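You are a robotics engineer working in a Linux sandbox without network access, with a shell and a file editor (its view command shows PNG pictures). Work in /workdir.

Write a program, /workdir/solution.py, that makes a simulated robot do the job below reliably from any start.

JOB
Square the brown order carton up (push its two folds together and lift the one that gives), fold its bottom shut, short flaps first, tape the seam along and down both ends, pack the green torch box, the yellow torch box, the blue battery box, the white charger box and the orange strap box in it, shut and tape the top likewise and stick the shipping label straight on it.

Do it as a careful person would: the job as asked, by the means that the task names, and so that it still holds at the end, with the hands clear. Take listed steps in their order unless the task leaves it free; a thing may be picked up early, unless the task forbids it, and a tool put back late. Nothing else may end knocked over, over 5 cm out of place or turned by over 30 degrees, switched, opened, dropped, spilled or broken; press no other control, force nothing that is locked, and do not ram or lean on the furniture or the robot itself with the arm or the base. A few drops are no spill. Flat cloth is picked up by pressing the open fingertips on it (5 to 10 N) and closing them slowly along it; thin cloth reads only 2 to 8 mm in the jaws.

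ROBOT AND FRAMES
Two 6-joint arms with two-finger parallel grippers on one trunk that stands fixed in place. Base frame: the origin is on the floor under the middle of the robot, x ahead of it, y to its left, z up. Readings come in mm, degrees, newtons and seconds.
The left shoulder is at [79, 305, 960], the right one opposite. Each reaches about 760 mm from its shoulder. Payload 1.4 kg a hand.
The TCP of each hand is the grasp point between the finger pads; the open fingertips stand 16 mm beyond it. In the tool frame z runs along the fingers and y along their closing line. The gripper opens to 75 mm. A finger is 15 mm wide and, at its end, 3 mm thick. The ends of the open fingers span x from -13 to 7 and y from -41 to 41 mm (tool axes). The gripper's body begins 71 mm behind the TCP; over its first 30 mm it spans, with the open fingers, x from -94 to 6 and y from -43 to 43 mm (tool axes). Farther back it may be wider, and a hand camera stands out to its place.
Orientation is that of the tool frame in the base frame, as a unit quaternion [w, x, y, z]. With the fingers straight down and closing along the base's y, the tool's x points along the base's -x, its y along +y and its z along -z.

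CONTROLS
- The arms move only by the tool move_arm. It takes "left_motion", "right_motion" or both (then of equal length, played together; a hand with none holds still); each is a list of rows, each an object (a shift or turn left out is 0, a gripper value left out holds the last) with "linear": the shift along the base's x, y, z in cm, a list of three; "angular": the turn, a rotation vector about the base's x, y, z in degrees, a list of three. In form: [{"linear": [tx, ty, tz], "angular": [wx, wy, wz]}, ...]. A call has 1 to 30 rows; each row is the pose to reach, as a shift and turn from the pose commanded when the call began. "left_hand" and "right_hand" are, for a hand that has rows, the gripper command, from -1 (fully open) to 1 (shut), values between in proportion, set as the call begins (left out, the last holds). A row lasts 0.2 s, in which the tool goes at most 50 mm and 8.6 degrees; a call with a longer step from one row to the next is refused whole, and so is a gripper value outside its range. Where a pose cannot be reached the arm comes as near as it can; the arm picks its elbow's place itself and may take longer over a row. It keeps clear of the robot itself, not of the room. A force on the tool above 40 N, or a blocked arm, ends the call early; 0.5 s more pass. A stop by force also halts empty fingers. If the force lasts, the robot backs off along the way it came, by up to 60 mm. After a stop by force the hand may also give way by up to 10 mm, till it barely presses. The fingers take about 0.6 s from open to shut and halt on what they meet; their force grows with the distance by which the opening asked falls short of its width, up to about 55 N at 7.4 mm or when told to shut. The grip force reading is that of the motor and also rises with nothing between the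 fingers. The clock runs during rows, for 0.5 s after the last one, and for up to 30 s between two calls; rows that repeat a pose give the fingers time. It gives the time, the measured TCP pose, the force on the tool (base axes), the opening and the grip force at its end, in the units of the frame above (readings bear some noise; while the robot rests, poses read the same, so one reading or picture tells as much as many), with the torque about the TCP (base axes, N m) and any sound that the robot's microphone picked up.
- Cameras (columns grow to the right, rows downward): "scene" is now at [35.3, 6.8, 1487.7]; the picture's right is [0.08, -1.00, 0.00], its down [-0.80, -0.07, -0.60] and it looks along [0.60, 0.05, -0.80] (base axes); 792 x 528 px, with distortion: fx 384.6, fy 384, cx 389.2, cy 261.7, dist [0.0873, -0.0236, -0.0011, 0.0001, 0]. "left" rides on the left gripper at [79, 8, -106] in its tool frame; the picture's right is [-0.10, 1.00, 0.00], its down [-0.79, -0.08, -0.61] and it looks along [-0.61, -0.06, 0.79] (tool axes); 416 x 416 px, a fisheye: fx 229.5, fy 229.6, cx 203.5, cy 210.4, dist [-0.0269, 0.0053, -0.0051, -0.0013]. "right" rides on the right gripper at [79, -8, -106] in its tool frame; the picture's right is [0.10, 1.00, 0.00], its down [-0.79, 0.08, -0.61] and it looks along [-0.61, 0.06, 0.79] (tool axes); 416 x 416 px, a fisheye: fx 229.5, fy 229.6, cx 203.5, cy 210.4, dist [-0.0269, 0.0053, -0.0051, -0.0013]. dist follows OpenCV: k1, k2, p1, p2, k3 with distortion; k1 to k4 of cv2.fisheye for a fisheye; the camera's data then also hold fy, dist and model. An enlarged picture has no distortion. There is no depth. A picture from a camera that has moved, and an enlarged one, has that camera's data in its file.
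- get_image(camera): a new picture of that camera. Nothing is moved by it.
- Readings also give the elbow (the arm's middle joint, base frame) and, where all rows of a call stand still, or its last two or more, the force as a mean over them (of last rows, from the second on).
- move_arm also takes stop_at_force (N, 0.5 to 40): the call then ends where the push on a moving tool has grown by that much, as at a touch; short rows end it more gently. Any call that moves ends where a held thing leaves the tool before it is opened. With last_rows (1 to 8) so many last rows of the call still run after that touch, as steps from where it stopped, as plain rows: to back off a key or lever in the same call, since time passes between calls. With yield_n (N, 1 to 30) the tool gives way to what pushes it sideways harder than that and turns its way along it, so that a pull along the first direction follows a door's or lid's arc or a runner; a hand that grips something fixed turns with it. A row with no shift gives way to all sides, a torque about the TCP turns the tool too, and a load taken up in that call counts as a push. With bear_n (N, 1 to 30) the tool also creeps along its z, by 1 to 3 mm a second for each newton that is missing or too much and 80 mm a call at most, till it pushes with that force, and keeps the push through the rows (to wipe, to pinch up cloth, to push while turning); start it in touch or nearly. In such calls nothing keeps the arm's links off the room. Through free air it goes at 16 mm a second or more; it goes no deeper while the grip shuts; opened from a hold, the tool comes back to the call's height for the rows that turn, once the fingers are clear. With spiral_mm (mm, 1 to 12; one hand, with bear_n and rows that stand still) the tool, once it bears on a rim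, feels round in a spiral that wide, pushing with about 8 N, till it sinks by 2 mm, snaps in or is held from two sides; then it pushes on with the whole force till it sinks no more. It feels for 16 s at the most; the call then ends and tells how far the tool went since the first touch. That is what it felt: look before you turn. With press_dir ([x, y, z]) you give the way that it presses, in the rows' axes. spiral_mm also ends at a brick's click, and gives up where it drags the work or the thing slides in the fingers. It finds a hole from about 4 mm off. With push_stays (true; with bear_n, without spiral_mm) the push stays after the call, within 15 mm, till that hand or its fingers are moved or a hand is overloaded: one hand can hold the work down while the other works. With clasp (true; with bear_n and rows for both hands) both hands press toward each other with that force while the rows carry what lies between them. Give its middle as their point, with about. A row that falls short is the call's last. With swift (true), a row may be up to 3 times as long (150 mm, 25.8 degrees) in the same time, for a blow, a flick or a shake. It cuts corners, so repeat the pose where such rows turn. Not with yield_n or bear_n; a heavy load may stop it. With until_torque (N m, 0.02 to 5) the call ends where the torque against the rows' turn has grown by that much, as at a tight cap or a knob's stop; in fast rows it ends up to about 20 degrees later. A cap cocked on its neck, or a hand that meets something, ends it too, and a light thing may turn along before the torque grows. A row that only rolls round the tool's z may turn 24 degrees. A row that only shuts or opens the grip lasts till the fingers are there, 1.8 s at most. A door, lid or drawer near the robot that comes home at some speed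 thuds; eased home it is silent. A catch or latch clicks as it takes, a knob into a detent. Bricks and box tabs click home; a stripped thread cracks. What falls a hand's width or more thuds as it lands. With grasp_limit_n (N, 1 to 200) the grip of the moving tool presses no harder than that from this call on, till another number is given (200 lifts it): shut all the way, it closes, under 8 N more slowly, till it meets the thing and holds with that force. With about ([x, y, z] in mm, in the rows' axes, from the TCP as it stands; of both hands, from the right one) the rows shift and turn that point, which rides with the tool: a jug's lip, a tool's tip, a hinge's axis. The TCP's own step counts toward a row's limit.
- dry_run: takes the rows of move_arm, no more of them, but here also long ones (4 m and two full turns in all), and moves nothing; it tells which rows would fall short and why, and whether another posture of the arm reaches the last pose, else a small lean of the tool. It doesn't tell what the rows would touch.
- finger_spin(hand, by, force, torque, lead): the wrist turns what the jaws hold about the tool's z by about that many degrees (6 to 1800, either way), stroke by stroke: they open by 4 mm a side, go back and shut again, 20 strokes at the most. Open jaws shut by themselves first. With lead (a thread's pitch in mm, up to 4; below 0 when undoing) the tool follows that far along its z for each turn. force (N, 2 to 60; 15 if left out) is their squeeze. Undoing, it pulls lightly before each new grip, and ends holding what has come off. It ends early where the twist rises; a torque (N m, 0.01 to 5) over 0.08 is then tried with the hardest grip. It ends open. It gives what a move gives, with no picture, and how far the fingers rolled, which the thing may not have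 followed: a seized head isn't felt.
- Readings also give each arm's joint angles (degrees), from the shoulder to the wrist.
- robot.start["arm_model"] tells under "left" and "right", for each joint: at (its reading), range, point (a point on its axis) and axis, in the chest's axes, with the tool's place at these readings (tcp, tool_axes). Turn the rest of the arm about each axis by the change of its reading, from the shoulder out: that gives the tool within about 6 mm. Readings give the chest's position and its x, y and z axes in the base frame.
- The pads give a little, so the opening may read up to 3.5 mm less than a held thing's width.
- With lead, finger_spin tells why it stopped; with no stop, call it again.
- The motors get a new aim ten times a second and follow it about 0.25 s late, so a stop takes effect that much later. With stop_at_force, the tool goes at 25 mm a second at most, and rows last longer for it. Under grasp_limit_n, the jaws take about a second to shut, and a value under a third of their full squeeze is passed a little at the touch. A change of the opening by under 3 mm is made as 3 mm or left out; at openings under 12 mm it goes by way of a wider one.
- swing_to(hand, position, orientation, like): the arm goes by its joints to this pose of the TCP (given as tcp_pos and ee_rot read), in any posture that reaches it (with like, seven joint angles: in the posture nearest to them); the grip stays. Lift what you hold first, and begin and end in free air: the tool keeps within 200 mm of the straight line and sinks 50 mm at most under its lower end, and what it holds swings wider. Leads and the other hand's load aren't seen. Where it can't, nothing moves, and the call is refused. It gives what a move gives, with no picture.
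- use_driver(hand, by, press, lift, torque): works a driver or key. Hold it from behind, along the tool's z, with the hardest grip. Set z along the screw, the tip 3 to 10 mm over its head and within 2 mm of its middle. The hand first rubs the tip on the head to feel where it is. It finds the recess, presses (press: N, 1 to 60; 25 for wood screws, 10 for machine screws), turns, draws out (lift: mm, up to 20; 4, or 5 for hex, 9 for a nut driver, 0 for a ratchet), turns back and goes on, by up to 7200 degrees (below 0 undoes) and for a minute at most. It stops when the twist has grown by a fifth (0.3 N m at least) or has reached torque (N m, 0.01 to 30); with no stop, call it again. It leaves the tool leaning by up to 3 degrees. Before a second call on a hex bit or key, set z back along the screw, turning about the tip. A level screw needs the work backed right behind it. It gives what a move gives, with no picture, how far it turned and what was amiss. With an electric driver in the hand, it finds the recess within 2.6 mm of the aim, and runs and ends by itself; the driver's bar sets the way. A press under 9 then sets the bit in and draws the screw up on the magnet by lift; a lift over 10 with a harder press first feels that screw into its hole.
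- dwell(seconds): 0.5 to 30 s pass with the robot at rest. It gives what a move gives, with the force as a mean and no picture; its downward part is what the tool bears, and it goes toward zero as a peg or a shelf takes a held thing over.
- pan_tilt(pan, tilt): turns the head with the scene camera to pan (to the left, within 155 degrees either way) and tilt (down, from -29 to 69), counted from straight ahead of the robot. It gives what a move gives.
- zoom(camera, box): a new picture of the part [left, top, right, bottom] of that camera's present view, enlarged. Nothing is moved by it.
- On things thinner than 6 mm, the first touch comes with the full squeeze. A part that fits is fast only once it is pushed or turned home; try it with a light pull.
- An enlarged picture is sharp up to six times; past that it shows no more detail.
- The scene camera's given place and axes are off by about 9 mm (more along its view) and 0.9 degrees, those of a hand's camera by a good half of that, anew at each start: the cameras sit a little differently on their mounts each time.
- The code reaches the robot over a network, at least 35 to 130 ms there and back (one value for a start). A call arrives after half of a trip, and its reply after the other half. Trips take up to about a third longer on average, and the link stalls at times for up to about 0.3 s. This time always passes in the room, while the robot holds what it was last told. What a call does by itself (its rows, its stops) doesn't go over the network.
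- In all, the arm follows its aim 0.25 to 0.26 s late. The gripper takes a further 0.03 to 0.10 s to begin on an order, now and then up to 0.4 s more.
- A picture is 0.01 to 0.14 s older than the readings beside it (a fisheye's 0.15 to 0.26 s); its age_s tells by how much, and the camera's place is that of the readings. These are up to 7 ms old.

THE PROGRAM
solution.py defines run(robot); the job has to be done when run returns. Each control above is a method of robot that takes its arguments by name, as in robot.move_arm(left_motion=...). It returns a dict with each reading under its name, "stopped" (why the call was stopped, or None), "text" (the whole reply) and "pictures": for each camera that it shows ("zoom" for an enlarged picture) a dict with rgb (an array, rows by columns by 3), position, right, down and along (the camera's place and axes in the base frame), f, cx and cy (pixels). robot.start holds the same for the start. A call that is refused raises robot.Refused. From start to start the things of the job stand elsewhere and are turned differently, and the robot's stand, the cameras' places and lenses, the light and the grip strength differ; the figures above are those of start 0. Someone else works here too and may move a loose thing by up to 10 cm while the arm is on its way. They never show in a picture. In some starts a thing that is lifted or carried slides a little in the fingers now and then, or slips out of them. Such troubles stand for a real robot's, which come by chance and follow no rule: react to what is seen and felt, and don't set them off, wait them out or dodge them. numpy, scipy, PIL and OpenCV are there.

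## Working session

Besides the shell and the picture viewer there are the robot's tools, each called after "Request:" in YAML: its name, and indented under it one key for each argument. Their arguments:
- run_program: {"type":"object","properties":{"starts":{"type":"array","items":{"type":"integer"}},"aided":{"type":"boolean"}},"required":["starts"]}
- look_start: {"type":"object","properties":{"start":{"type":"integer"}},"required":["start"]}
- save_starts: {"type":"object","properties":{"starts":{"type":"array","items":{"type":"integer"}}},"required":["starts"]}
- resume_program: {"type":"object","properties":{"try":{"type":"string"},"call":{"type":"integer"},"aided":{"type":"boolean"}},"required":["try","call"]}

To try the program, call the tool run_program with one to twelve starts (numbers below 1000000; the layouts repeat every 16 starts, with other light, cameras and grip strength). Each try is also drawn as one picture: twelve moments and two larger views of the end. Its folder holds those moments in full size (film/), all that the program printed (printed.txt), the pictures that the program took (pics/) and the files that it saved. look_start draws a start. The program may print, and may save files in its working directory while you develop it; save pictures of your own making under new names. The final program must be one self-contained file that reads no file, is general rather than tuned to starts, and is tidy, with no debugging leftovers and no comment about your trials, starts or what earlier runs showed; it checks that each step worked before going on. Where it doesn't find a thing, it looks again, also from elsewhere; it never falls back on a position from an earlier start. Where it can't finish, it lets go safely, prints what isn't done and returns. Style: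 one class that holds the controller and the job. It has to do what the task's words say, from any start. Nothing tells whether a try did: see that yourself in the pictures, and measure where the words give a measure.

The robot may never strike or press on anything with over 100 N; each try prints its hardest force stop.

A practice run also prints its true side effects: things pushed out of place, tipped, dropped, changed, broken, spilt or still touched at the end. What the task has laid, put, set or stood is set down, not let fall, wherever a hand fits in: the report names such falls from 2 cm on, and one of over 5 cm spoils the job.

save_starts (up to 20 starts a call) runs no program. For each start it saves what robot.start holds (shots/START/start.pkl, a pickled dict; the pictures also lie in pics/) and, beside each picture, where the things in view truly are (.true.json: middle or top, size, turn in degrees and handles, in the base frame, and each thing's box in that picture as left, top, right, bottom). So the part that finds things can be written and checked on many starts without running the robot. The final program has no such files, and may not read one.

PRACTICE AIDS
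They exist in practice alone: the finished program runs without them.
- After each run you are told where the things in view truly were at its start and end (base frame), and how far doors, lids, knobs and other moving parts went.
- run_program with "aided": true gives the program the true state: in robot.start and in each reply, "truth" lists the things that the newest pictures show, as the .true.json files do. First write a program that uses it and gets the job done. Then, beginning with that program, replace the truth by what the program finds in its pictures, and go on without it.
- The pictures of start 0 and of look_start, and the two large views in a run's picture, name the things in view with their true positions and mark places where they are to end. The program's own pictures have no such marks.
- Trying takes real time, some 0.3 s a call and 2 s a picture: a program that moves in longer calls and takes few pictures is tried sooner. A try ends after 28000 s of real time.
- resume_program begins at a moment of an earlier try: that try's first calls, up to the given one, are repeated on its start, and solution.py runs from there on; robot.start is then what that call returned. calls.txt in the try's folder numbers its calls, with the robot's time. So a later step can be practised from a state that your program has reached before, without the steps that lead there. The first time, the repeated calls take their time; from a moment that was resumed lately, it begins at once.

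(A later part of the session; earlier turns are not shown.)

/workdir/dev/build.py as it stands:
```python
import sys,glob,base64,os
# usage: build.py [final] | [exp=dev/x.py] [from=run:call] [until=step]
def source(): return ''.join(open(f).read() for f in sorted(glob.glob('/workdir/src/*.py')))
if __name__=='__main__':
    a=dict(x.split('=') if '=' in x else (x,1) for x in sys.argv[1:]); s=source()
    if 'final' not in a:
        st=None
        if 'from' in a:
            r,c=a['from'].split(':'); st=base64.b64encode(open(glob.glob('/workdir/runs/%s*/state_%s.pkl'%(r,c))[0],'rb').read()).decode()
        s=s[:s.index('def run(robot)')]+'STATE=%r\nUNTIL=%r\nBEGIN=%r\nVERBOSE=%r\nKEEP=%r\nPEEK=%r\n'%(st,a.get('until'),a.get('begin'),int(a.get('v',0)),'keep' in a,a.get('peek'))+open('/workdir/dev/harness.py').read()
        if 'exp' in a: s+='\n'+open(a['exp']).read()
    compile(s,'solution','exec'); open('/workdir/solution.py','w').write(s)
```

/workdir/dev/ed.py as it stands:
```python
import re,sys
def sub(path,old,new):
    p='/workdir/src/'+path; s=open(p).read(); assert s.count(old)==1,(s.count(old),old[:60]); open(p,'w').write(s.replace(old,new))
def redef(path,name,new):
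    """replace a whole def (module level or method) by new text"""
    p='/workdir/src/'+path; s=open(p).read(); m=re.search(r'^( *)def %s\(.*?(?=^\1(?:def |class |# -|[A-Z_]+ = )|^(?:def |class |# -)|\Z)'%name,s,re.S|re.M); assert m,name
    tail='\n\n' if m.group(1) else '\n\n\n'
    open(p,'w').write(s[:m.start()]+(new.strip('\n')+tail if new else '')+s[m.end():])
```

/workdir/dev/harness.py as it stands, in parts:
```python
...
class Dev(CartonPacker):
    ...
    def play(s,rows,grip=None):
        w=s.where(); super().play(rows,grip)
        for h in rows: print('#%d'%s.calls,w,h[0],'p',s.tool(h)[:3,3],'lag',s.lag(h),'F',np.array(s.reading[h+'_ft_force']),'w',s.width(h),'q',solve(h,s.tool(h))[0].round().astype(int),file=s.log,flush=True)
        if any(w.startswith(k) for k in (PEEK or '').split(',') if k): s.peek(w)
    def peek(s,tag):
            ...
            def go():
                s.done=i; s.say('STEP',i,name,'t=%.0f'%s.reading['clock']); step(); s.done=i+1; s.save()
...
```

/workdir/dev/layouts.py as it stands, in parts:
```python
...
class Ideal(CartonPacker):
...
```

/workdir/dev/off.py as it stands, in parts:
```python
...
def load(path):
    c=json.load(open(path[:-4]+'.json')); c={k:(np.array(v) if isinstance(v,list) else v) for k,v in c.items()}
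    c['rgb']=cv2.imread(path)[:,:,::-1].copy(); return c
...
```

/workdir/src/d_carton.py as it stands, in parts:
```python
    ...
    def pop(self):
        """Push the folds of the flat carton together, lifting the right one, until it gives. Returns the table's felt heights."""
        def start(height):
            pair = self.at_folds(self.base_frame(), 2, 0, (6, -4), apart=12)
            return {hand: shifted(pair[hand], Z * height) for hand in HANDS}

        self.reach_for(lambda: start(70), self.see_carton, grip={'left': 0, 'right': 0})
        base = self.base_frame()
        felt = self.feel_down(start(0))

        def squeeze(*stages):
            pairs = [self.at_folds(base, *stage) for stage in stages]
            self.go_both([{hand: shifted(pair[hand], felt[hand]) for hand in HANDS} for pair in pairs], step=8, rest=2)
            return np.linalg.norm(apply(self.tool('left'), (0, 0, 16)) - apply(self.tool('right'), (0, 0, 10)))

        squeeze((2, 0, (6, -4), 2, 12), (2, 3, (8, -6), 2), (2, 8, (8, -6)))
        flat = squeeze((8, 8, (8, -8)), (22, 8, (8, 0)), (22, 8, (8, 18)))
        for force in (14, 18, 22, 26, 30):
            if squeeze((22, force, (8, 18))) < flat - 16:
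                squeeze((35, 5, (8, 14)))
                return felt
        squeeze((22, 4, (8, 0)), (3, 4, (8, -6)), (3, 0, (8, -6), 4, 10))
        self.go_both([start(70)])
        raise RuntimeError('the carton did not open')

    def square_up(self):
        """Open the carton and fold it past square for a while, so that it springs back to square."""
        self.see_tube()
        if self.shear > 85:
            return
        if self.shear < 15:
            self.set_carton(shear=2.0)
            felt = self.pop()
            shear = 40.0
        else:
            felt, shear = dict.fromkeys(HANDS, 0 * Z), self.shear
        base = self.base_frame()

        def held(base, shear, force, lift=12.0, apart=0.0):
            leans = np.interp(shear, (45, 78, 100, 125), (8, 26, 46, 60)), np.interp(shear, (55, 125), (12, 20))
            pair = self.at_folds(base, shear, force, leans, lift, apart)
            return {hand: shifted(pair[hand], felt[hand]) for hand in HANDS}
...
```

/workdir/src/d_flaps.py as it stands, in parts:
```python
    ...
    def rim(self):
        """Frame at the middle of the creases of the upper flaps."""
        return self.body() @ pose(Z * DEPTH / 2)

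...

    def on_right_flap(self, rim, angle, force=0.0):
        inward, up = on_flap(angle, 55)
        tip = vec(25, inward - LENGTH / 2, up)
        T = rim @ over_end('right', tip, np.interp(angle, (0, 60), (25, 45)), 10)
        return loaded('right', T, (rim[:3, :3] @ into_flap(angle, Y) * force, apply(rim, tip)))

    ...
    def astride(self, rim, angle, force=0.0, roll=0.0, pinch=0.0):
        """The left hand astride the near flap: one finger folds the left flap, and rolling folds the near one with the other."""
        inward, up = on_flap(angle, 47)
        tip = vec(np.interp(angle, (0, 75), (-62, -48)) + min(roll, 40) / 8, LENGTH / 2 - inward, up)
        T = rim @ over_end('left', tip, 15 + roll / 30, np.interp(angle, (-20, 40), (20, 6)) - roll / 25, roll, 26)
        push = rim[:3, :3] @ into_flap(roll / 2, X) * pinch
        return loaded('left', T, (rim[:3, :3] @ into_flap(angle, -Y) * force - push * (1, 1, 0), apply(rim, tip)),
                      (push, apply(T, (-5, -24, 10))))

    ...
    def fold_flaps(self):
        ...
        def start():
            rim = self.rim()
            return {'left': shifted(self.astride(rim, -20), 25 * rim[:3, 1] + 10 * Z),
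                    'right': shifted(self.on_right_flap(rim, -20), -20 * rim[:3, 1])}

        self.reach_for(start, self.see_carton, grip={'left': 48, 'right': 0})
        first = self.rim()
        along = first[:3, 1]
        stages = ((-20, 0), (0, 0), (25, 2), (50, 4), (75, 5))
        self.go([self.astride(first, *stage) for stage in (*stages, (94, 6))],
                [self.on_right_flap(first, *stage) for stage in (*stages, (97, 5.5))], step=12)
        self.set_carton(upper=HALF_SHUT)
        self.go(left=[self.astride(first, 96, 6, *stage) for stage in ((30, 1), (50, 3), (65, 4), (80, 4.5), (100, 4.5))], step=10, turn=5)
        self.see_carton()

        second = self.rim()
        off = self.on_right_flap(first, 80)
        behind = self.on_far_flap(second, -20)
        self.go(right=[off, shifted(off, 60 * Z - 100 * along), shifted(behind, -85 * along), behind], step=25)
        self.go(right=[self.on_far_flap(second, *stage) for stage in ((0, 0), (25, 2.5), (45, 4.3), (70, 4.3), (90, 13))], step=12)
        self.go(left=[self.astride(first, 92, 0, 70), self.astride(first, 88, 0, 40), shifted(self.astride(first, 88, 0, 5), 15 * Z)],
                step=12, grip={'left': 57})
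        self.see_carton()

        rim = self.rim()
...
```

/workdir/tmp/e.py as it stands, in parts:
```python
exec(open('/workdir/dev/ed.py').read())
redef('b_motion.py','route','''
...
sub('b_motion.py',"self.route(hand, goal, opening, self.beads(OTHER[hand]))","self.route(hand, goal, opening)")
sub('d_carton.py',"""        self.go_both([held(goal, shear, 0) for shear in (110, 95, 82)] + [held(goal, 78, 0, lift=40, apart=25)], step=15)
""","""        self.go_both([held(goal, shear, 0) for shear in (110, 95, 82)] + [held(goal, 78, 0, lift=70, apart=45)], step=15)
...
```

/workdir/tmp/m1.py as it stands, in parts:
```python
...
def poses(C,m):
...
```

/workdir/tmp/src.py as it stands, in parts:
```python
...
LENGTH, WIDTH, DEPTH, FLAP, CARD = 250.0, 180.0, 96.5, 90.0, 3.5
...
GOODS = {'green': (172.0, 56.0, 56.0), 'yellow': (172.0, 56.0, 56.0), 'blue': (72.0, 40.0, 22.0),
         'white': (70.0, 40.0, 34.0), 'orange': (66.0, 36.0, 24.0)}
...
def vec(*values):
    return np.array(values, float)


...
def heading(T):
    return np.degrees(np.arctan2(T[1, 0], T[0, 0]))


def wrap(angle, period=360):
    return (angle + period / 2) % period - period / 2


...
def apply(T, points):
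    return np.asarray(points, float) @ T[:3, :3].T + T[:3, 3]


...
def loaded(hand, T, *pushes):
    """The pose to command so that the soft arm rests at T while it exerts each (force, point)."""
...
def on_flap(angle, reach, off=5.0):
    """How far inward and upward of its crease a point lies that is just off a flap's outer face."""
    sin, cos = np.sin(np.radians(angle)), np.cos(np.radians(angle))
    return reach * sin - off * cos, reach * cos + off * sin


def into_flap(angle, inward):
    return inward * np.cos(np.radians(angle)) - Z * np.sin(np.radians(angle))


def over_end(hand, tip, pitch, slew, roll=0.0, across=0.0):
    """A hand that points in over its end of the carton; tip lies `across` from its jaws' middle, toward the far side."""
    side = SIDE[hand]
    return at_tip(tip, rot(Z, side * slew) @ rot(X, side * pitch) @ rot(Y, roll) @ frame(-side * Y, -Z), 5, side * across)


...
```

Request:
resume_program:
  try: "074_start9"
  call: 49
  aided: true

```text
start 9: the program ran to its end; ended at 93 s after 21 calls; force stops 0; side effects: od carton is still touched; od carton left is still touched; picture: runs/075_start9/film.png
truly, at the start (base frame, mm): brown order carton middle [399.0, 126.0, 742.0], turned -87.0 degrees; green torch box middle [551.0, 375.0, 776.0], turned -128.0 degrees; brown order carton inside top [357.0, 124.0, 833.0], turned -87.0 degrees; yellow torch box middle [480.0, 431.0, 776.0], turned -128.0 degrees; blue battery box middle [450.0, 521.0, 759.0], turned -128.0 degrees; white charger box middle [385.0, 440.0, 765.0], turned -128.0 degrees; orange strap box middle [363.0, 524.0, 760.0], turned -128.0 degrees; shipping label middle [488.0, -412.0, 823.0], turned -83.0 degrees; brown order carton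 back bottom flap middle [314.0, -58.0, 752.0], turned to 0.0 degrees (shut 90.0, open 0.0); brown order carton front bottom flap middle [305.0, 122.0, 742.0], turned to 0.0 degrees (shut 90.0, open 0.0); brown order carton back wall middle [407.0, -54.0, 752.0], turned to 178.0 degrees (shut 90.0, open 0.0); brown order carton left bottom flap middle [308.0, 157.0, 749.0], turned to 0.0 degrees (shut 90.0, open 0.0); order board middle [457.0, 449.0, 744.0], turned -128.0 degrees; brown order carton left wall middle [397.0, 161.0, 749.0], turned to 2.0 degrees (shut 90.0, open 0.0); brown order carton back top flap middle [501.0, -49.0, 752.0], turned to 0.0 degrees (shut 90.0, open 0.0); brown order carton left top flap middle [487.0, 165.0, 749.0], turned to 0.0 degrees (shut 90.0, open 0.0)
truly, at the end (base frame, mm): brown order carton middle [398.0, 126.0, 742.0], turned -88.0 degrees; green torch box middle [551.0, 375.0, 776.0], turned -128.0 degrees; brown order carton inside top [356.0, 124.0, 833.0], turned -88.0 degrees; yellow torch box middle [480.0, 431.0, 776.0], turned -128.0 degrees; blue battery box middle [450.0, 521.0, 759.0], turned -128.0 degrees; white charger box middle [385.0, 440.0, 765.0], turned -128.0 degrees; orange strap box middle [363.0, 524.0, 760.0], turned -128.0 degrees; shipping label middle [488.0, -412.0, 823.0], turned -83.0 degrees; brown order carton left wall middle [397.0, 161.0, 749.0], turned to 2.0 degrees (shut 90.0, open 0.0); brown order carton back wall middle [405.0, -54.0, 752.0], turned to 178.0 degrees (shut 90.0, open 0.0); brown order carton left top flap middle [487.0, 164.0, 749.0], turned to 0.1 degrees (shut 90.0, open 0.0); brown order carton left bottom flap middle [307.0, 157.0, 749.0], turned to 0.1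 degrees (shut 90.0, open 0.0); brown order carton back bottom flap middle [312.0, -58.0, 752.0], turned to 0.2 degrees (shut 90.0, open 0.0); brown order carton back top flap middle [499.0, -50.0, 752.0], turned to 0.2 degrees (shut 90.0, open 0.0); brown order carton front top flap middle [492.0, 130.0, 742.0], turned to 0.0 degrees (shut 90.0, open 0.0); brown order carton front bottom flap middle [304.0, 122.0, 742.0], turned to 0.0 degrees (shut 90.0, open 0.0)
truly, parts that move: brown order carton back bottom flap turns from 90 (shut) to 0 (open) degrees: 0 at the start, 0 to 0.2 on the way, 0.2 at the end; brown order carton front bottom flap turns from 90 (shut) to 0 (open) degrees: 0 at the start, 0 to 0 on the way, 0 at the end; brown order carton back wall turns from 90 (shut) to 0 (open) degrees: 178 at the start, 160.9 to 178 on the way, 178 at the end; brown order carton left bottom flap turns from 90 (shut) to 0 (open) degrees: 0 at the start, 0 to 0.1 on the way, 0.1 at the end; brown order carton left wall turns from 90 (shut) to 0 (open) degrees: 2 at the start, 2 to 19.1 on the way, 2 at the end; brown order carton back top flap turns from 90 (shut) to 0 (open) degrees: 0 at the start, 0 to 0.2 on the way, 0.2 at the end; brown order carton left top flap turns from 90 (shut) to 0 (open) degrees: 0 at the start, 0 to 0.1 on the way, 0.1 at the end; brown order carton front top flap turns from 90 (shut) to 0 (open) degrees: 0 at the start, 0 to 0 on the way, 0 at the end
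#68 ! squeeze:951<pop:957 ['stopped in row 5 (right hand): the arm was blocked (hand on something outside); the commanded pose is now the measured one']
#68 FAILED RuntimeError('stopped in row 5 (right hand): the arm was blocked (hand on something outside); the commanded pose is now the measured one') play:576<play:1350<go:594<go_both:597<squeeze:951<pop:957
#68 END step 2 t=90 cpu=1
```

```bash
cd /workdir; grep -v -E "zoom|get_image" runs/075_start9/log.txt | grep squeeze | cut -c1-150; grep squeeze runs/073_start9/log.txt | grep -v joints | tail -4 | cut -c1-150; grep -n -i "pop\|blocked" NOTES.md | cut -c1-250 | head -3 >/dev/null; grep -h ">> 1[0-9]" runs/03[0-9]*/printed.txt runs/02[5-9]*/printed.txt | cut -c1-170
```

```text
#62 squeeze:951<pop:954 l p [394.7 252.3 754.6] lag [ -4.4 -32.4   1.8] F [-0.3  7.3  2.8] w 0.0 q [  4  27 130   2  83   9]
#62 squeeze:951<pop:954 r p [ 413.1 -179.7  758. ] lag [ 1.4 34.2  7.8] F [-0.3 -6.4  1.1] w 0.0 q [ 16  31 121   6  87  14]
#63 squeeze:951<pop:955 l p [394.8 252.7 754.5] lag [ -3.5 -32.7   2.6] F [-1.8  7.9  3.6] w 0.0 q [  4  27 129   2  83   9]
#63 squeeze:951<pop:955 r p [ 413.  -172.   813.6] lag [ 9.5 49.  -0.3] F [-0.2 -8.3  0.8] w 0.0 q [ 28  31 106  32 114  20]
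#64 squeeze:951<pop:957 l p [394.8 251.2 754.5] lag [ -3.4 -59.4  11.6] F [-0.9 13.6  3. ] w 0.0 q [  4  27 129   2  83   9]
#64 squeeze:951<pop:957 r p [ 412.5 -170.2  812.4] lag [13.3 83.7  3.9] F [ -0.8 -14.5   1.6] w 0.0 q [ 28  31 106  31 114  20]
#65 squeeze:951<pop:957 l p [395.1 249.9 754.9] lag [ -4.9 -76.3  18.3] F [-1.5 16.2  1.1] w 0.0 q [  4  27 129   2  83   9]
#65 squeeze:951<pop:957 r p [ 412.2 -165.5  811.4] lag [ 14.4 103.1   8.7] F [  0.8 -16.6   3.3] w 0.0 q [ 29  31 106  31 113  20]
#66 squeeze:951<pop:957 l p [394.9 249.  755.2] lag [ -7.  -93.1  26. ] F [-1.4 19.8  1.1] w 0.0 q [  4  27 130   2  83   9]
#66 squeeze:951<pop:957 r p [ 412.6 -163.8  812.4] lag [ 13.7 125.6  12.9] F [ -0.2 -20.3   4. ] w 0.0 q [ 29  31 106  31 113  20]
#67 squeeze:951<pop:957 l p [395.1 248.  755.1] lag [ -10.4 -109.1   34.9] F [-2.5 23.6  2.9] w 0.0 q [  4  27 129   2  82   9]
#67 squeeze:951<pop:957 r p [ 412.7 -162.   813.7] lag [ 12.1 147.7  18.2] F [ -1.1 -22.9   5.7] w 0.0 q [ 29  31 106  31 113  20]
#68 ! squeeze:951<pop:957 ['stopped in row 5 (right hand): the arm was blocked (hand on something outside); the commanded pose is now the measured one
#68 FAILED RuntimeError('stopped in row 5 (right hand): the arm was blocked (hand on something outside); the commanded pose is now the measured one') 
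#58 squeeze:881<pop:887 l p [397.3 245.8 754.7] lag [  -9.8 -110.1   36.3] F [-0.2 24.1  0. ] w 0.0 q [  4  28 129   2  83  10]
#58 squeeze:881<pop:887 r p [ 416.8 -161.1  822.4] lag [  9.5 143.7  14.2] F [ -0.1 -23.2   6.5] w 0.0 q [ 29  30 105  32 112  20]
#59 squeeze:881<pop:888 l p [393.7 251.1 753.9] lag [ -0.6 -18.9   0. ] F [-0.6  4.1  2. ] w 0.0 q [  4  28 129   3  84   9]
#59 squeeze:881<pop:888 r p [ 419.3 -154.3  850.1] lag [ 0.8 28.6  1.7] F [-0.4 -5.   0.3] w 0.0 q [ 29  27 101  38 111  21]
>> 10 ([407.0, 128.0, 854.0], 95.3) ([380.0, -123.0, 834.0], 95.3) [407.7 127.3 863.1] [ 385.2 -116.9  866.1] [-0.7 -8.3  0.1] [ 1.7  8.8 -0.5]
>> 10 ([424.0, 94.0, 982.0], 135.0) ([383.0, -106.0, 833.0], 135.0) [396.8  96.  947.8] [381.4 -79.2 947.7] [0.8 3.  1. ] [-1.  -3.5 -1. ]
>> 120 ([363.0, 115.0, 833.0], 84.3) ([379.0, -138.0, 833.0], 84.3) ([371.0, -21.0, 925.0], 95.7) gap 218.3 [ 0.2  0.  -0.6]
>> 18 2.1 177.9 [397.0, 164.0, 761.0] P [-1.3 17.3 -1.3] [  1.  -17.4  -1.2]
>> 120 ([388.0, 162.0, 825.0], 62.6) ([395.0, -91.0, 823.0], 62.6) ([393.0, -6.0, 905.0], 117.4) gap 214.4 [-0.2 -0.5 -0.4]
>> 135 135.0 45.0 [390.0, 189.0, 806.0] [407.0, -1.0, 742.0] -85.0 P [ 0.3  0.8 -2.7] [407.7  -9.9 867.8]
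>> 143 135.0 45.0 [390.0, 189.0, 806.0] [407.0, -1.0, 742.0] -85.0 P [ 0.5  2.9 -6.9] [408.2 -10.5 864.6]
>> 150 135.0 45.0 [390.0, 189.0, 806.0] [407.0, -1.0, 742.0] -85.0 P [  0.7   4.5 -10.2] [409.6 -13.4 860.2]
>> 120 ([397.0, 113.0, 834.0], 89.2) ([392.0, -141.0, 834.0], 89.2) ([395.0, -15.0, 925.0], 90.8) gap 214.1 [-0.1 -0.4 -0.4]
>> 18 2.0 178.0; >> 22 2.0 178.0; >> 26 2.0 178.0; >> 30 2.0 178.0;    ! ['stops so far: 1, the hardest at 40 N', 'stopped in row 16 (left hand): the force on the tool pa
>> 18 2.0 178.0; >> 22 20.5 159.5;    ! ['stops so far: 1, the hardest at 40 N', 'stopped in row 16 (left hand): the force on the tool passed its limit at 40 N (the readi
>> 18 2.0 178.0; >> 22 21.6 158.4; >> over 135.0 45.0; >> back 94.4 45.0; >> free 94.4 85.6; == STATE 19 squared
```

View /workdir/runs/075_start9/film.png

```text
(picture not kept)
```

```bash
cd /workdir; cat > tmp/p.py <<'EOF'
exec(open('dev/ed.py').read())
sub('d_carton.py','''        for force in (14, 18, 22, 26, 30):
            if squeeze((22, force, (8, 18))) < flat - 16:
                squeeze((35, 5, (8, 14)))
                return felt
''','''        for force in (19, 23, 26):
            squeeze((22, 10, (8, 18)), (22, force, (8, 18)), (22, force, (8, 18)))
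            if squeeze((24, 9, (8, 18)), (42, 6, (8, 14))) < flat - 12:
                return felt
''')
sub('d_carton.py',"shear = 40.0","shear = 45.0")
EOF
python3 tmp/p.py; python3 dev/build.py from=074_start9:49 peek=fold_flaps,roll,tape_seam
```

```text
(no output)
```

Request:
resume_program:
  try: "074_start9"
  call: 49
  aided: true

```text
start 9: the program ran to its end; ended at 208 s after 75 calls; force stops 0; side effects: od carton front bottom is still touched; picture: runs/076_start9/film.png
truly, at the start (base frame, mm): brown order carton middle [399.0, 126.0, 742.0], turned -87.0 degrees; green torch box middle [551.0, 375.0, 776.0], turned -128.0 degrees; brown order carton inside top [357.0, 124.0, 833.0], turned -87.0 degrees; yellow torch box middle [480.0, 431.0, 776.0], turned -128.0 degrees; blue battery box middle [450.0, 521.0, 759.0], turned -128.0 degrees; white charger box middle [385.0, 440.0, 765.0], turned -128.0 degrees; orange strap box middle [363.0, 524.0, 760.0], turned -128.0 degrees; shipping label middle [488.0, -412.0, 823.0], turned -83.0 degrees; brown order carton back bottom flap middle [314.0, -58.0, 752.0], turned to 0.0 degrees (shut 90.0, open 0.0); brown order carton front bottom flap middle [305.0, 122.0, 742.0], turned to 0.0 degrees (shut 90.0, open 0.0); brown order carton back wall middle [407.0, -54.0, 752.0], turned to 178.0 degrees (shut 90.0, open 0.0); brown order carton left bottom flap middle [308.0, 157.0, 749.0], turned to 0.0 degrees (shut 90.0, open 0.0); order board middle [457.0, 449.0, 744.0], turned -128.0 degrees; brown order carton left wall middle [397.0, 161.0, 749.0], turned to 2.0 degrees (shut 90.0, open 0.0); brown order carton back top flap middle [501.0, -49.0, 752.0],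 turned to 0.0 degrees (shut 90.0, open 0.0); brown order carton left top flap middle [487.0, 165.0, 749.0], turned to 0.0 degrees (shut 90.0, open 0.0)
truly, at the end (base frame, mm): brown order carton middle [360.0, 35.0, 880.0], turned -116.0 degrees; green torch box middle [551.0, 375.0, 776.0], turned -128.0 degrees; brown order carton inside top [442.0, -5.0, 922.0], turned -116.0 degrees; yellow torch box middle [480.0, 431.0, 776.0], turned -128.0 degrees; blue battery box middle [450.0, 521.0, 759.0], turned -128.0 degrees; white charger box middle [385.0, 440.0, 765.0], turned -128.0 degrees; orange strap box middle [363.0, 524.0, 760.0], turned -128.0 degrees; shipping label middle [488.0, -412.0, 823.0], turned -83.0 degrees; brown order carton front bottom flap middle [361.0, 34.0, 974.0], turned to 0.8 degrees (shut 90.0, open 0.0); brown order carton right wall middle [396.0, -87.0, 880.0], turned to 111.7 degrees (shut 90.0, open 0.0); brown order carton right bottom flap middle [397.0, -86.0, 970.0], turned to 1.3 degrees (shut 90.0, open 0.0); brown order carton right top flap middle [395.0, -87.0, 790.0], turned to -0.5 degrees (shut 90.0, open 0.0); brown order carton left bottom flap middle [506.0, 139.0, 969.0], turned to 2.7 degrees (shut 90.0, open 0.0); brown order carton front top flap middle [358.0, 36.0, 786.0], turned to -1.1 degrees (shut 90.0, open 0.0); brown order carton left wall middle [506.0, 142.0, 880.0], turned to 111.7 degrees (shut 90.0, open 0.0); brown order carton back bottom flap middle [544.0, 19.0, 973.0], turned to -1.2 degrees (shut 90.0, open 0.0)
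truly, parts that move: brown order carton back bottom flap turns from 90 (shut) to 0 (open) degrees: 0 at the start, -1.5 to 0 on the way, -1.2 at the end; brown order carton front bottom flap turns from 90 (shut) to 0 (open) degrees: 0 at the start, -6.3 to 0.8 on the way, 0.8 at the end; brown order carton back wall turns from 90 (shut) to 0 (open) degrees: 178 at the start, 45 to 178 on the way, 45.7 at the end; brown order carton left bottom flap turns from 90 (shut) to 0 (open) degrees: 0 at the start, 0 to 3.2 on the way, 2.7 at the end; brown order carton left wall turns from 90 (shut) to 0 (open) degrees: 2 at the start, 2 to 135 on the way, 111.7 at the end; brown order carton back top flap turns from 90 (shut) to 0 (open) degrees: 0 at the start, 0 to 0 on the way, -0 at the end; brown order carton left top flap turns from 90 (shut) to 0 (open) degrees: 0 at the start, -1.1 to 0 on the way, -1.1 at the end; brown order carton front top flap turns from 90 (shut) to 0 (open) degrees: 0 at the start, -1.2 to 0.2 on the way, -1.1 at the end
#122 FAILED RuntimeError('the carton is not to be seen') locate:781<see_carton:812<wrapped:1384<fold_flaps:1142<go:1378<work:1310
#122 END step 5 t=203 cpu=16
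```

```bash
cd /workdir; grep -E "see_carton \[|see_tube \[|peek|STEP|fold_flaps.* p " runs/076_start9/log.txt | grep -v "zoom close" | cut -c1-230; ls runs/076_start9/pics | grep png | tr '\n' ' '
```

```text
#49 STEP 2 square the carton up t=56
#50 see_tube [405.3  36.3   2.5] 2.0 None
#53 see_carton [405.2  35.5   2.6] 2.0 None
#70 see_tube [412.7 -48.5   2.9] 94.8 ('err', array([ 3.2,  0. , -0.3]), 0.4, 94.4)
#70 STEP 3 stand it bottom up t=112
#73 see_carton [412.3 -48.5   2.7] 94.8 ('err', array([ 2.8, -0. , -0.3]), 0.2, 94.4)
#77 see_carton [421.6  35.3   0.3] 88.2 ('err', array([ 2.6, -0.7, -0.5]), -0.2, 88.6)
#80 see_carton [421.6  35.1   0.2] 88.2 ('err', array([ 2.6, -0.9, -0.5]), -0.3, 88.6)
#85 see_carton [382.5  -3.4   2.2] 86.9 ('err', array([ 4. , -0.9, -0.8]), 0.2, 86.9)
#85 STEP 4 bring it within reach t=149
#88 see_carton [382.6  -3.1   2. ] 87.1 ('err', array([ 4.1, -0.6, -0.8]), -0.1, 86.9)
#92 see_carton [427.4  -2.2   3. ] 86.6 ('err', array([ 3.9, -0.7, -0.8]), 0.0, 86.6)
#92 STEP 5 fold the bottom shut t=163
#95 see_carton [427.5  -2.1   3.1] 86.6 ('err', array([ 4. , -0.6, -0.8]), 0.2, 86.6)
#96 fold_flaps:1129<main:1388 l p [333.4  91.7 908. ] lag [-0.8  0.5 -1.5] F [-0.8  0.6  1.1] w 48.0 q [ 15   1 145 -15  30 -29]
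#96 fold_flaps:1129<main:1388 r p [458.3 -94.2 931.6] lag [-14.9   1.7 -17.7] F [ 1.4 -2.4  4.2] w 0.0 q [ 18  25  90  43  53 -55]
#97 peek fold_flaps:1129<main:1388 (([346.0, -54.0, 880.0], -93.0, 89), 'kw 45 fbf -4.3 lbf 3.1 ltf 0 lw 135 rbf 7.8 rtf -0.6 rw 135') 0
#98 fold_flaps:1132<main:1388 l p [370.4  88.5 924.9] lag [ 17.1   1.5 -14. ] F [-6.9  4.9  3.4] w 48.0 q [  8  22 121  11  26  45]
#99 peek fold_flaps:1132<main:1388 (([361.0, -42.0, 879.0], -105.0, 90), 'kbf -1.5 kw 45 fbf -6.3 lbf 3.2 lw 135 rbf 10.4 rtf -0.5 rw 135') 0
#100 see_carton [448.3 -66.6 -15.1] 86.6 ('err', array([  7.8, -68.6,  -0.8]), -0.2, 135.0)
#101 fold_flaps:1138<main:1388 r p [ 540.7 -181.8 1000.5] lag [ 0.8 -0.3  2.2] F [-2.4 -0.5  0.8] w 0.0 q [  0  24  88  26  35 -43]
#102 peek fold_flaps:1138<main:1388 (([360.0, -37.0, 879.0], -111.0, 90), 'kbf -1.3 kw 45.8 fbf -0.9 ftf -1.2 lbf 3 ltf -1.1 lw 134.2 rbf 1.4') 0
#103 fold_flaps:1139<main:1388 r p [ 416.2 -154.9  900.4] lag [-0.  -0.4 -2.5] F [ 0.4 -0.3  0.2] w 0.0 q [ 13  20 101  46  57 -53]
#104 peek fold_flaps:1139<main:1388 (([360.0, -37.0, 879.0], -111.0, 90), 'kbf -1.3 kw 45.7 fbf -0.9 lbf 3 lw 134.3 rbf 1.4 rtf -0.5 rw 134.3') 0
#105 fold_flaps:1140<main:1388 l p [348.3  84.1 957.2] lag [ 0.5 -1.3  2.2] F [ 0.4 -0.1 -0.4] w 57.1 q [ 14  -3 140 -11  27 -26]
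#106 peek fold_flaps:1140<main:1388 (([360.0, 35.0, 880.0], -116.0, 91), 'kbf -1.2 fbf 0.8 ftf -1.1 lbf 2.7 lw 111.7 rbf 1.3 rtf -0.5 rw 111.7') 0
059_zoom.png 060_zoom.png 064_zoom.png 086_zoom.png 090_zoom.png 095_zoom.png 099_zoom.png 105_zoom.png 109_zoom.png 114_zoom.png 118_zoom.png 120_zoom.png 123_zoom.png 124_zoom.png 126_zoom.png 128_zoom.png 131_zoom.png 132_zoom.png 133_zoom.png 134_zoom.png 135_scene.png 136_zoom.png 138_scene.png 140_scene.png 141_zoom.png 142_zoom.png 144_scene.png 146_scene.png 147_zoom.png 148_scene.png 
```

```bash
cd /workdir; cat > tmp/p.py <<'EOF'
exec(open('dev/ed.py').read())
redef('d_flaps.py','on_right_flap','''
    def on_right_flap(self, rim, angle, force=0.0, x=-57.0, drag=0.0):
        inward, up = on_flap(angle, 52)
        tip = vec(x, inward - LENGTH / 2, up)
        T = rim @ over_end('right', tip, np.interp(angle, (0, 60), (25, 40)), 2)
        return loaded('right', T, (rim[:3, :3] @ (into_flap(angle, Y) * force + drag * X), apply(rim, tip)))
''')
sub('d_flaps.py','''        stages = ((-20, 0), (0, 0), (25, 2), (50, 4), (75, 5))
        self.go([self.astride(first, *stage) for stage in (*stages, (94, 6))],
                [self.on_right_flap(first, *stage) for stage in (*stages, (97, 5.5))], step=12)
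''','''        stages = ((-20, 0), (0, 0), (25, 2), (50, 4))
        self.go([self.astride(first, *stage) for stage in stages], [self.on_right_flap(first, *stage) for stage in stages], step=10)
        self.go([self.astride(first, *stage) for stage in ((75, 5), (94, 6))],
                [self.on_right_flap(first, *stage) for stage in ((75, 5, -45, 1), (95, 5.7, -30, 2), (97, 5.7, 25, 2))], step=10)
''')
sub('d_flaps.py',"off = self.on_right_flap(first, 80)","off = self.on_right_flap(first, 80, 0, 25)")
sub('d_flaps.py',"(-62, -48)) + min","(-59, -48)) + min")
EOF
python3 tmp/p.py; sed -i "s/if any(w.startswith(k)/if any(w.startswith(k+':')/" dev/harness.py; python3 dev/build.py from=076_start9:92 peek=fold_flaps,roll,tape_seam; sed -n '92p;93p' runs/076_start9/calls.txt
```

```text
92 163.5 s zoom
93 167.0 s move_arm
```

Request:
resume_program:
  try: "076_start9"
  call: 92
  aided: true

```text
start 9: the program ran to its end; ended at 314 s after 72 calls; force stops 0; side effects: none; picture: runs/077_start9/film.png
truly, at the start (base frame, mm): brown order carton middle [399.0, 126.0, 742.0], turned -87.0 degrees; green torch box middle [551.0, 375.0, 776.0], turned -128.0 degrees; brown order carton inside top [357.0, 124.0, 833.0], turned -87.0 degrees; yellow torch box middle [480.0, 431.0, 776.0], turned -128.0 degrees; blue battery box middle [450.0, 521.0, 759.0], turned -128.0 degrees; white charger box middle [385.0, 440.0, 765.0], turned -128.0 degrees; orange strap box middle [363.0, 524.0, 760.0], turned -128.0 degrees; shipping label middle [488.0, -412.0, 823.0], turned -83.0 degrees; brown order carton back bottom flap middle [314.0, -58.0, 752.0], turned to 0.0 degrees (shut 90.0, open 0.0); brown order carton front bottom flap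 middle [305.0, 122.0, 742.0], turned to 0.0 degrees (shut 90.0, open 0.0); brown order carton back wall middle [407.0, -54.0, 752.0], turned to 178.0 degrees (shut 90.0, open 0.0); brown order carton left bottom flap middle [308.0, 157.0, 749.0], turned to 0.0 degrees (shut 90.0, open 0.0); order board middle [457.0, 449.0, 744.0], turned -128.0 degrees; brown order carton left wall middle [397.0, 161.0, 749.0], turned to 2.0 degrees (shut 90.0, open 0.0); brown order carton back top flap middle [501.0, -49.0, 752.0], turned to 0.0 degrees (shut 90.0, open 0.0); brown order carton left top flap middle [487.0, 165.0, 749.0], turned to 0.0 degrees (shut 90.0, open 0.0)
truly, at the end (base frame, mm): brown order carton middle [346.0, -5.0, 879.0], turned -90.0 degrees; green torch box middle [551.0, 375.0, 776.0], turned -128.0 degrees; yellow torch box middle [480.0, 431.0, 776.0], turned -128.0 degrees; blue battery box middle [450.0, 521.0, 759.0], turned -128.0 degrees; white charger box middle [385.0, 440.0, 765.0], turned -128.0 degrees; orange strap box middle [363.0, 524.0, 760.0], turned -128.0 degrees; shipping label middle [488.0, -412.0, 823.0], turned -83.0 degrees; red tape gun middle [353.0, -420.0, 777.0], turned -85.0 degrees
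truly, parts that move: brown order carton back bottom flap turns from 90 (shut) to 0 (open) degrees: 0 at the start, 0 to 90.3 on the way, 90 at the end; brown order carton front bottom flap turns from 90 (shut) to 0 (open) degrees: 0 at the start, 0 to 90.3 on the way, 90.2 at the end; brown order carton back wall turns from 90 (shut) to 0 (open) degrees: 178 at the start, 45 to 178 on the way, 90.4 at the end; brown order carton left bottom flap turns from 90 (shut) to 0 (open) degrees: 0 at the start, 0 to 91.8 on the way, 90 at the end; brown order carton left wall turns from 90 (shut) to 0 (open) degrees: 2 at the start, 2 to 135 on the way, 89.6 at the end; brown order carton back top flap turns from 90 (shut) to 0 (open) degrees: 0 at the start, -0.1 to 12.4 on the way, 6.4 at the end; brown order carton left top flap turns from 90 (shut) to 0 (open) degrees: 0 at the start, 0 to 0 on the way, 0 at the end; brown order carton front top flap turns from 90 (shut) to 0 (open) degrees: 0 at the start, 0 to 3.8 on the way, 2.6 at the end
#162 END step 7 t=311 cpu=8
```

```bash
cd /workdir; grep -E "see_carton \[|see_gun g|peek|STEP|!" runs/077_start9/log.txt | grep -v "zoom close" | sed -E 's/<main:[0-9]+//; s/ (ftf|ltf|rtf|kw|rw) [-0-9.]+//g' | cut -c1-250
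```

```text
#92 STEP 5 fold the bottom shut t=163
#95 see_carton [427.8  -2.2   2.9] 86.6 ('err', array([ 4.3, -0.7, -0.8]), 0.0, 86.6)
#97 peek fold_flaps:1129 (([336.0, -5.0, 879.0], -88.0, 90), 'kbf 0 fbf 0 lbf 40.5 lw 88.8 rbf 36.5') 0
#99 peek fold_flaps:1130 (([332.0, -5.0, 879.0], -88.0, 90), 'kbf 0 fbf 0 lbf 87.9 lw 88.8 rbf 91.3') 0
#101 peek fold_flaps:1133 (([357.0, -4.0, 879.0], -88.0, 91), 'kbf 0 fbf 52.5 lbf 91.8 lw 88.7 rbf 89.3') 0
#102 see_carton [449.3  -5.3   2.3] 86.6 ('err', array([ 0.8, -2.8,  1.2]), 0.3, 88.7)
#104 peek fold_flaps:1139 (([357.0, -4.0, 879.0], -88.0, 91), 'kbf 0.1 fbf 52.5 lbf 91.6 lw 88.7 rbf 86.7') 0
#106 peek fold_flaps:1140 (([354.0, -4.0, 879.0], -89.0, 91), 'kbf 90.3 fbf 52.5 lbf 91.3 lw 89.6 rbf 90') 0
#108 peek fold_flaps:1141 (([347.0, -4.0, 879.0], -89.0, 91), 'kbf 90.3 fbf 19 lbf 90 lw 89.6 rbf 90') 0
#109 see_carton [446.4  -8.    1. ] 86.6 ('err', array([ 7.4, -5. ,  0.2]), 0.1, 89.6)
#111 peek fold_flaps:1146 (([347.0, -4.0, 879.0], -89.0, 91), 'kbf 90.3 fbf 22.4 lbf 90 lw 89.6 rbf 90') 0
#113 peek fold_flaps:1148 (([349.0, -4.0, 879.0], -89.0, 91), 'kbf 90.3 fbf 90.3 lbf 90 lw 89.6 rbf 90') 0
#115 peek fold_flaps:1150 (([348.0, -4.0, 879.0], -89.0, 91), 'kbf 90.3 fbf 90.3 lbf 90 lw 89.6 rbf 90') 0
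#116 see_carton [446.   -2.4   1.3] 90.0 ('err', array([6. , 0.6, 0.2]), 0.4, 89.6)
#116 STEP 6 tape the bottom t=205
#117 see_gun gun [ 357.3 -417.6  777. ] err [1.3 0.4 0. ] -0.2
#119 see_gun gun [ 358.1 -419.1  777. ] err [ 2.1 -1.1  0. ] 0.2
#125 see_carton [445.5  -2.2   1.2] 90.0 None
#129 peek roll:1270<tape_seam:1275 (([348.0, -4.0, 879.0], -89.0, 91), 'kbf 90.3 fbf 90.3 lbf 90 lw 89.6 rbf 90') gun err [1.9 3.1 0.7] roller [   0.4 -136.5  -47.3] 92.0 90 0
#130 ! roll:1270<tape_seam:1276 ['heard: rip, rip']
#131 peek roll:1270<tape_seam:1276 (([348.0, -4.0, 879.0], -89.0, 91), 'kbf 90.3 fbf 90.3 lbf 90 lw 89.6 rbf 90') gun err [ 2.   0.4 -0.7] roller [  -5.7 -110.2   13.6] 96.0 90 2
#132 ! roll:1270<tape_seam:1277 ['heard: rip, rip, rip']
#133 peek roll:1270<tape_seam:1277 (([348.0, -4.0, 879.0], -89.0, 91), 'kbf 90.3 ktf 12.4 fbf 90.3 lbf 90 lw 89.6') gun err [-0.2  1.  -1.6] roller [ 0.2 15.6 11.3] -96.0 90 5
#135 peek tape_seam:1280 (([348.0, -4.0, 879.0], -89.0, 91), 'kbf 90.2 ktf 12.3 fbf 90.3 lbf 90 lw 89.6') gun err [-0.3  1.1 -1.4] roller [ 0.1 15.7 11.5] -98.0 90 5
#137 ! roll:1270<tape_seam:1282 ['heard: rip, rip, rip']
#138 ! roll:1270<tape_seam:1282 ['heard: rip']
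#139 peek roll:1270<tape_seam:1282 (([345.0, -4.0, 879.0], -89.0, 90), 'kbf 90.2 fbf 90.3 lbf 90 lw 89.6 rbf 90') gun err [-2.7 -0.3  4.6] roller [ -0.  106.1  16.6] -74.0 94 9
#140 ! travel:684<tape_seam:1283 ['heard: rip']
#142 peek tape_seam:1284 (([345.0, -4.0, 879.0], -89.0, 90), 'kbf 90.1 fbf 90.2 lbf 90 lw 89.6 rbf 90') gun err [-2.9  0.2  3.5] roller [ -0.1 106.9  16.2] -74.0 94 10
#144 peek roll:1270<tape_seam:1285 (([345.0, -4.0, 879.0], -89.0, 90), 'kbf 90.1 fbf 90.2 lbf 90 lw 89.6 rbf 90') gun err [-2.2 -0.1  7.6] roller [  0.7 148.8 -16.5] -74.0 94 10
#145 ! roll:1270<tape_seam:1286 ['heard: rip']
#146 peek roll:1270<tape_seam:1286 (([345.0, -5.0, 879.0], -90.0, 90), 'kbf 90.1 fbf 90.2 lbf 90 lw 89.6 rbf 90') gun err [ 0.  -3.4  6.7] roller [ -0.2 137.8 -20.4] -74.0 94 11
#147 ! roll:1270<tape_seam:1287 ['heard: rip']
#148 peek roll:1270<tape_seam:1287 (([345.0, -5.0, 879.0], -90.0, 90), 'kbf 90.1 fbf 90.2 lbf 90 lw 89.6 rbf 90') gun err [-0.2 -2.8  6.1] roller [ -0.  137.8 -52.1] -74.0 95 12
#150 peek roll:1270<tape_seam:1288 (([345.0, -5.0, 879.0], -90.0, 90), 'kbf 90 fbf 90.2 lbf 90 lw 89.6 rbf 90') gun err [-3.1  1.4  7.5] roller [  2.  154.9 -47.2] -74.0 95 12
#152 peek tape_seam:1289 (([346.0, -5.0, 879.0], -90.0, 90), 'kbf 90 fbf 90.2 lbf 90 lw 89.6 rbf 90') gun err [-3.2  0.5  7.5] roller [  1.9 155.  -47.2] -74.0 95 12
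#154 ! roll:1270<tape_seam:1291 ['heard: snap']
#155 peek roll:1270<tape_seam:1291 (([346.0, -5.0, 879.0], -90.0, 90), 'kbf 90 ktf 6.4 fbf 90.2 lbf 90 lw 89.6') gun err [ 1.4 -1.8  0.2] roller [ 2.1  1.7 45.7] -79.0 91 12
```

View /workdir/runs/077_start9/film.png

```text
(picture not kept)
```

```bash
cd /workdir
cat > tmp/t7.py <<'EOF'
exec(open('dev/layouts.py').read())
for s in range(16):
    c=Ideal(s); o=[]
    for k in GOODS:
        T=c.poses[k]; d=T[:2,3]-(60,300); o.append('%s %3.0f/%+3.0f'%(k[0],np.linalg.norm(d),wrap(heading(T)-np.degrees(np.arctan2(d[1],d[0]))-90,180)))
    print(s,'  '.join(o),c.poses['order board'][:2,3])
EOF
python3 tmp/t7.py; python3 - <<'EOF'
import json
for s in (7,):
    t=json.load(open('/workdir/shots/%d/pics/000_scene.true.json'%s)); t=t if isinstance(t,list) else t['things']
    for x in t:
        if 'box' in x['name'] or 'board' in x['name']: print({k:v for k,v in x.items() if k!='box'})
EOF
```

```text
0 g 623/ -4  y 534/ -4  b 461/-11  w 452/ +2  o 384/ -6 [545.2 435.2]
1 g 448/ +9  y 537/ +8  b 625/+11  w 614/ +2  o 687/ +6 [593.8 491.7]
2 g 375/-21  y 461/-17  b 528/ -9  w 553/-20  o 606/-13 [500.1 514.2]
3 g 592/-25  y 512/-29  b 475/-39  w 417/-28  o 388/-40 [524.7 440.4]
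4 g 712/+13  y 625/+14  b 536/+11  w 566/+21  o 482/+19 [648.6 392.6]
5 g 553/-18  y 469/-22  b 421/-32  w 375/-19  o 334/-31 [476.3 444.1]
6 g 295/-43  y 366/-33  b 415/-21  w 462/-33  o 498/-24 [442.  385.5]
7 g 489/ -6  y 579/ -5  b 656/ -0  w 665/ -9  o 729/ -4 [655.1 425.6]
8 g 619/-24  y 538/-28  b 499/-38  w 444/-27  o 412/-38 [525.5 513.6]
9 g 497/-47  y 440/-55  b 448/-68  w 354/-61  o 377/-74 [456.8 449.3]
10 g 459/-55  y 515/-47  b 540/-37  w 609/-45  o 627/-37 [543.6 532.3]
11 g 598/+63  y 562/+72  b 491/+79  w 594/+81  o 534/+87 [578.3 493.4]
12 g 509/ -3  y 419/ -4  b 347/-13  w 340/ +5  o 270/ -5 [436.4 399. ]
13 g 635/-31  y 560/-35  b 533/-45  w 465/-36  o 447/-47 [568.8 468.9]
14 g 523/ -6  y 434/ -7  b 366/-17  w 349/ -1  o 286/-12 [460. 355.]
15 g 561/-17  y 476/-20  b 425/-30  w 383/-17  o 338/-28 [483.1 446. ]
{'name': 'green torch box', 'centre': [536.0, 411.0, 776.0], 'size': [172.0, 56.0, 56.0], 'yaw': 97.0, 'tilt': 0, 'foot_top_z': [748.0, 804.0]}
{'name': 'yellow torch box', 'centre': [626.0, 422.0, 776.0], 'size': [172.0, 56.0, 56.0], 'yaw': 97.0, 'tilt': 0, 'foot_top_z': [748.0, 804.0]}
{'name': 'blue battery box', 'centre': [711.0, 380.0, 759.0], 'size': [72.0, 40.0, 22.0], 'yaw': 97.0, 'tilt': 0, 'foot_top_z': [748.0, 770.0]}
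{'name': 'white charger box', 'centre': [699.0, 483.0, 765.0], 'size': [70.0, 40.0, 34.0], 'yaw': 97.0, 'tilt': 0, 'foot_top_z': [748.0, 782.0]}
{'name': 'orange strap box', 'centre': [775.0, 440.0, 760.0], 'size': [66.0, 36.0, 24.0], 'yaw': 97.0, 'tilt': 0, 'foot_top_z': [748.0, 772.0]}
```

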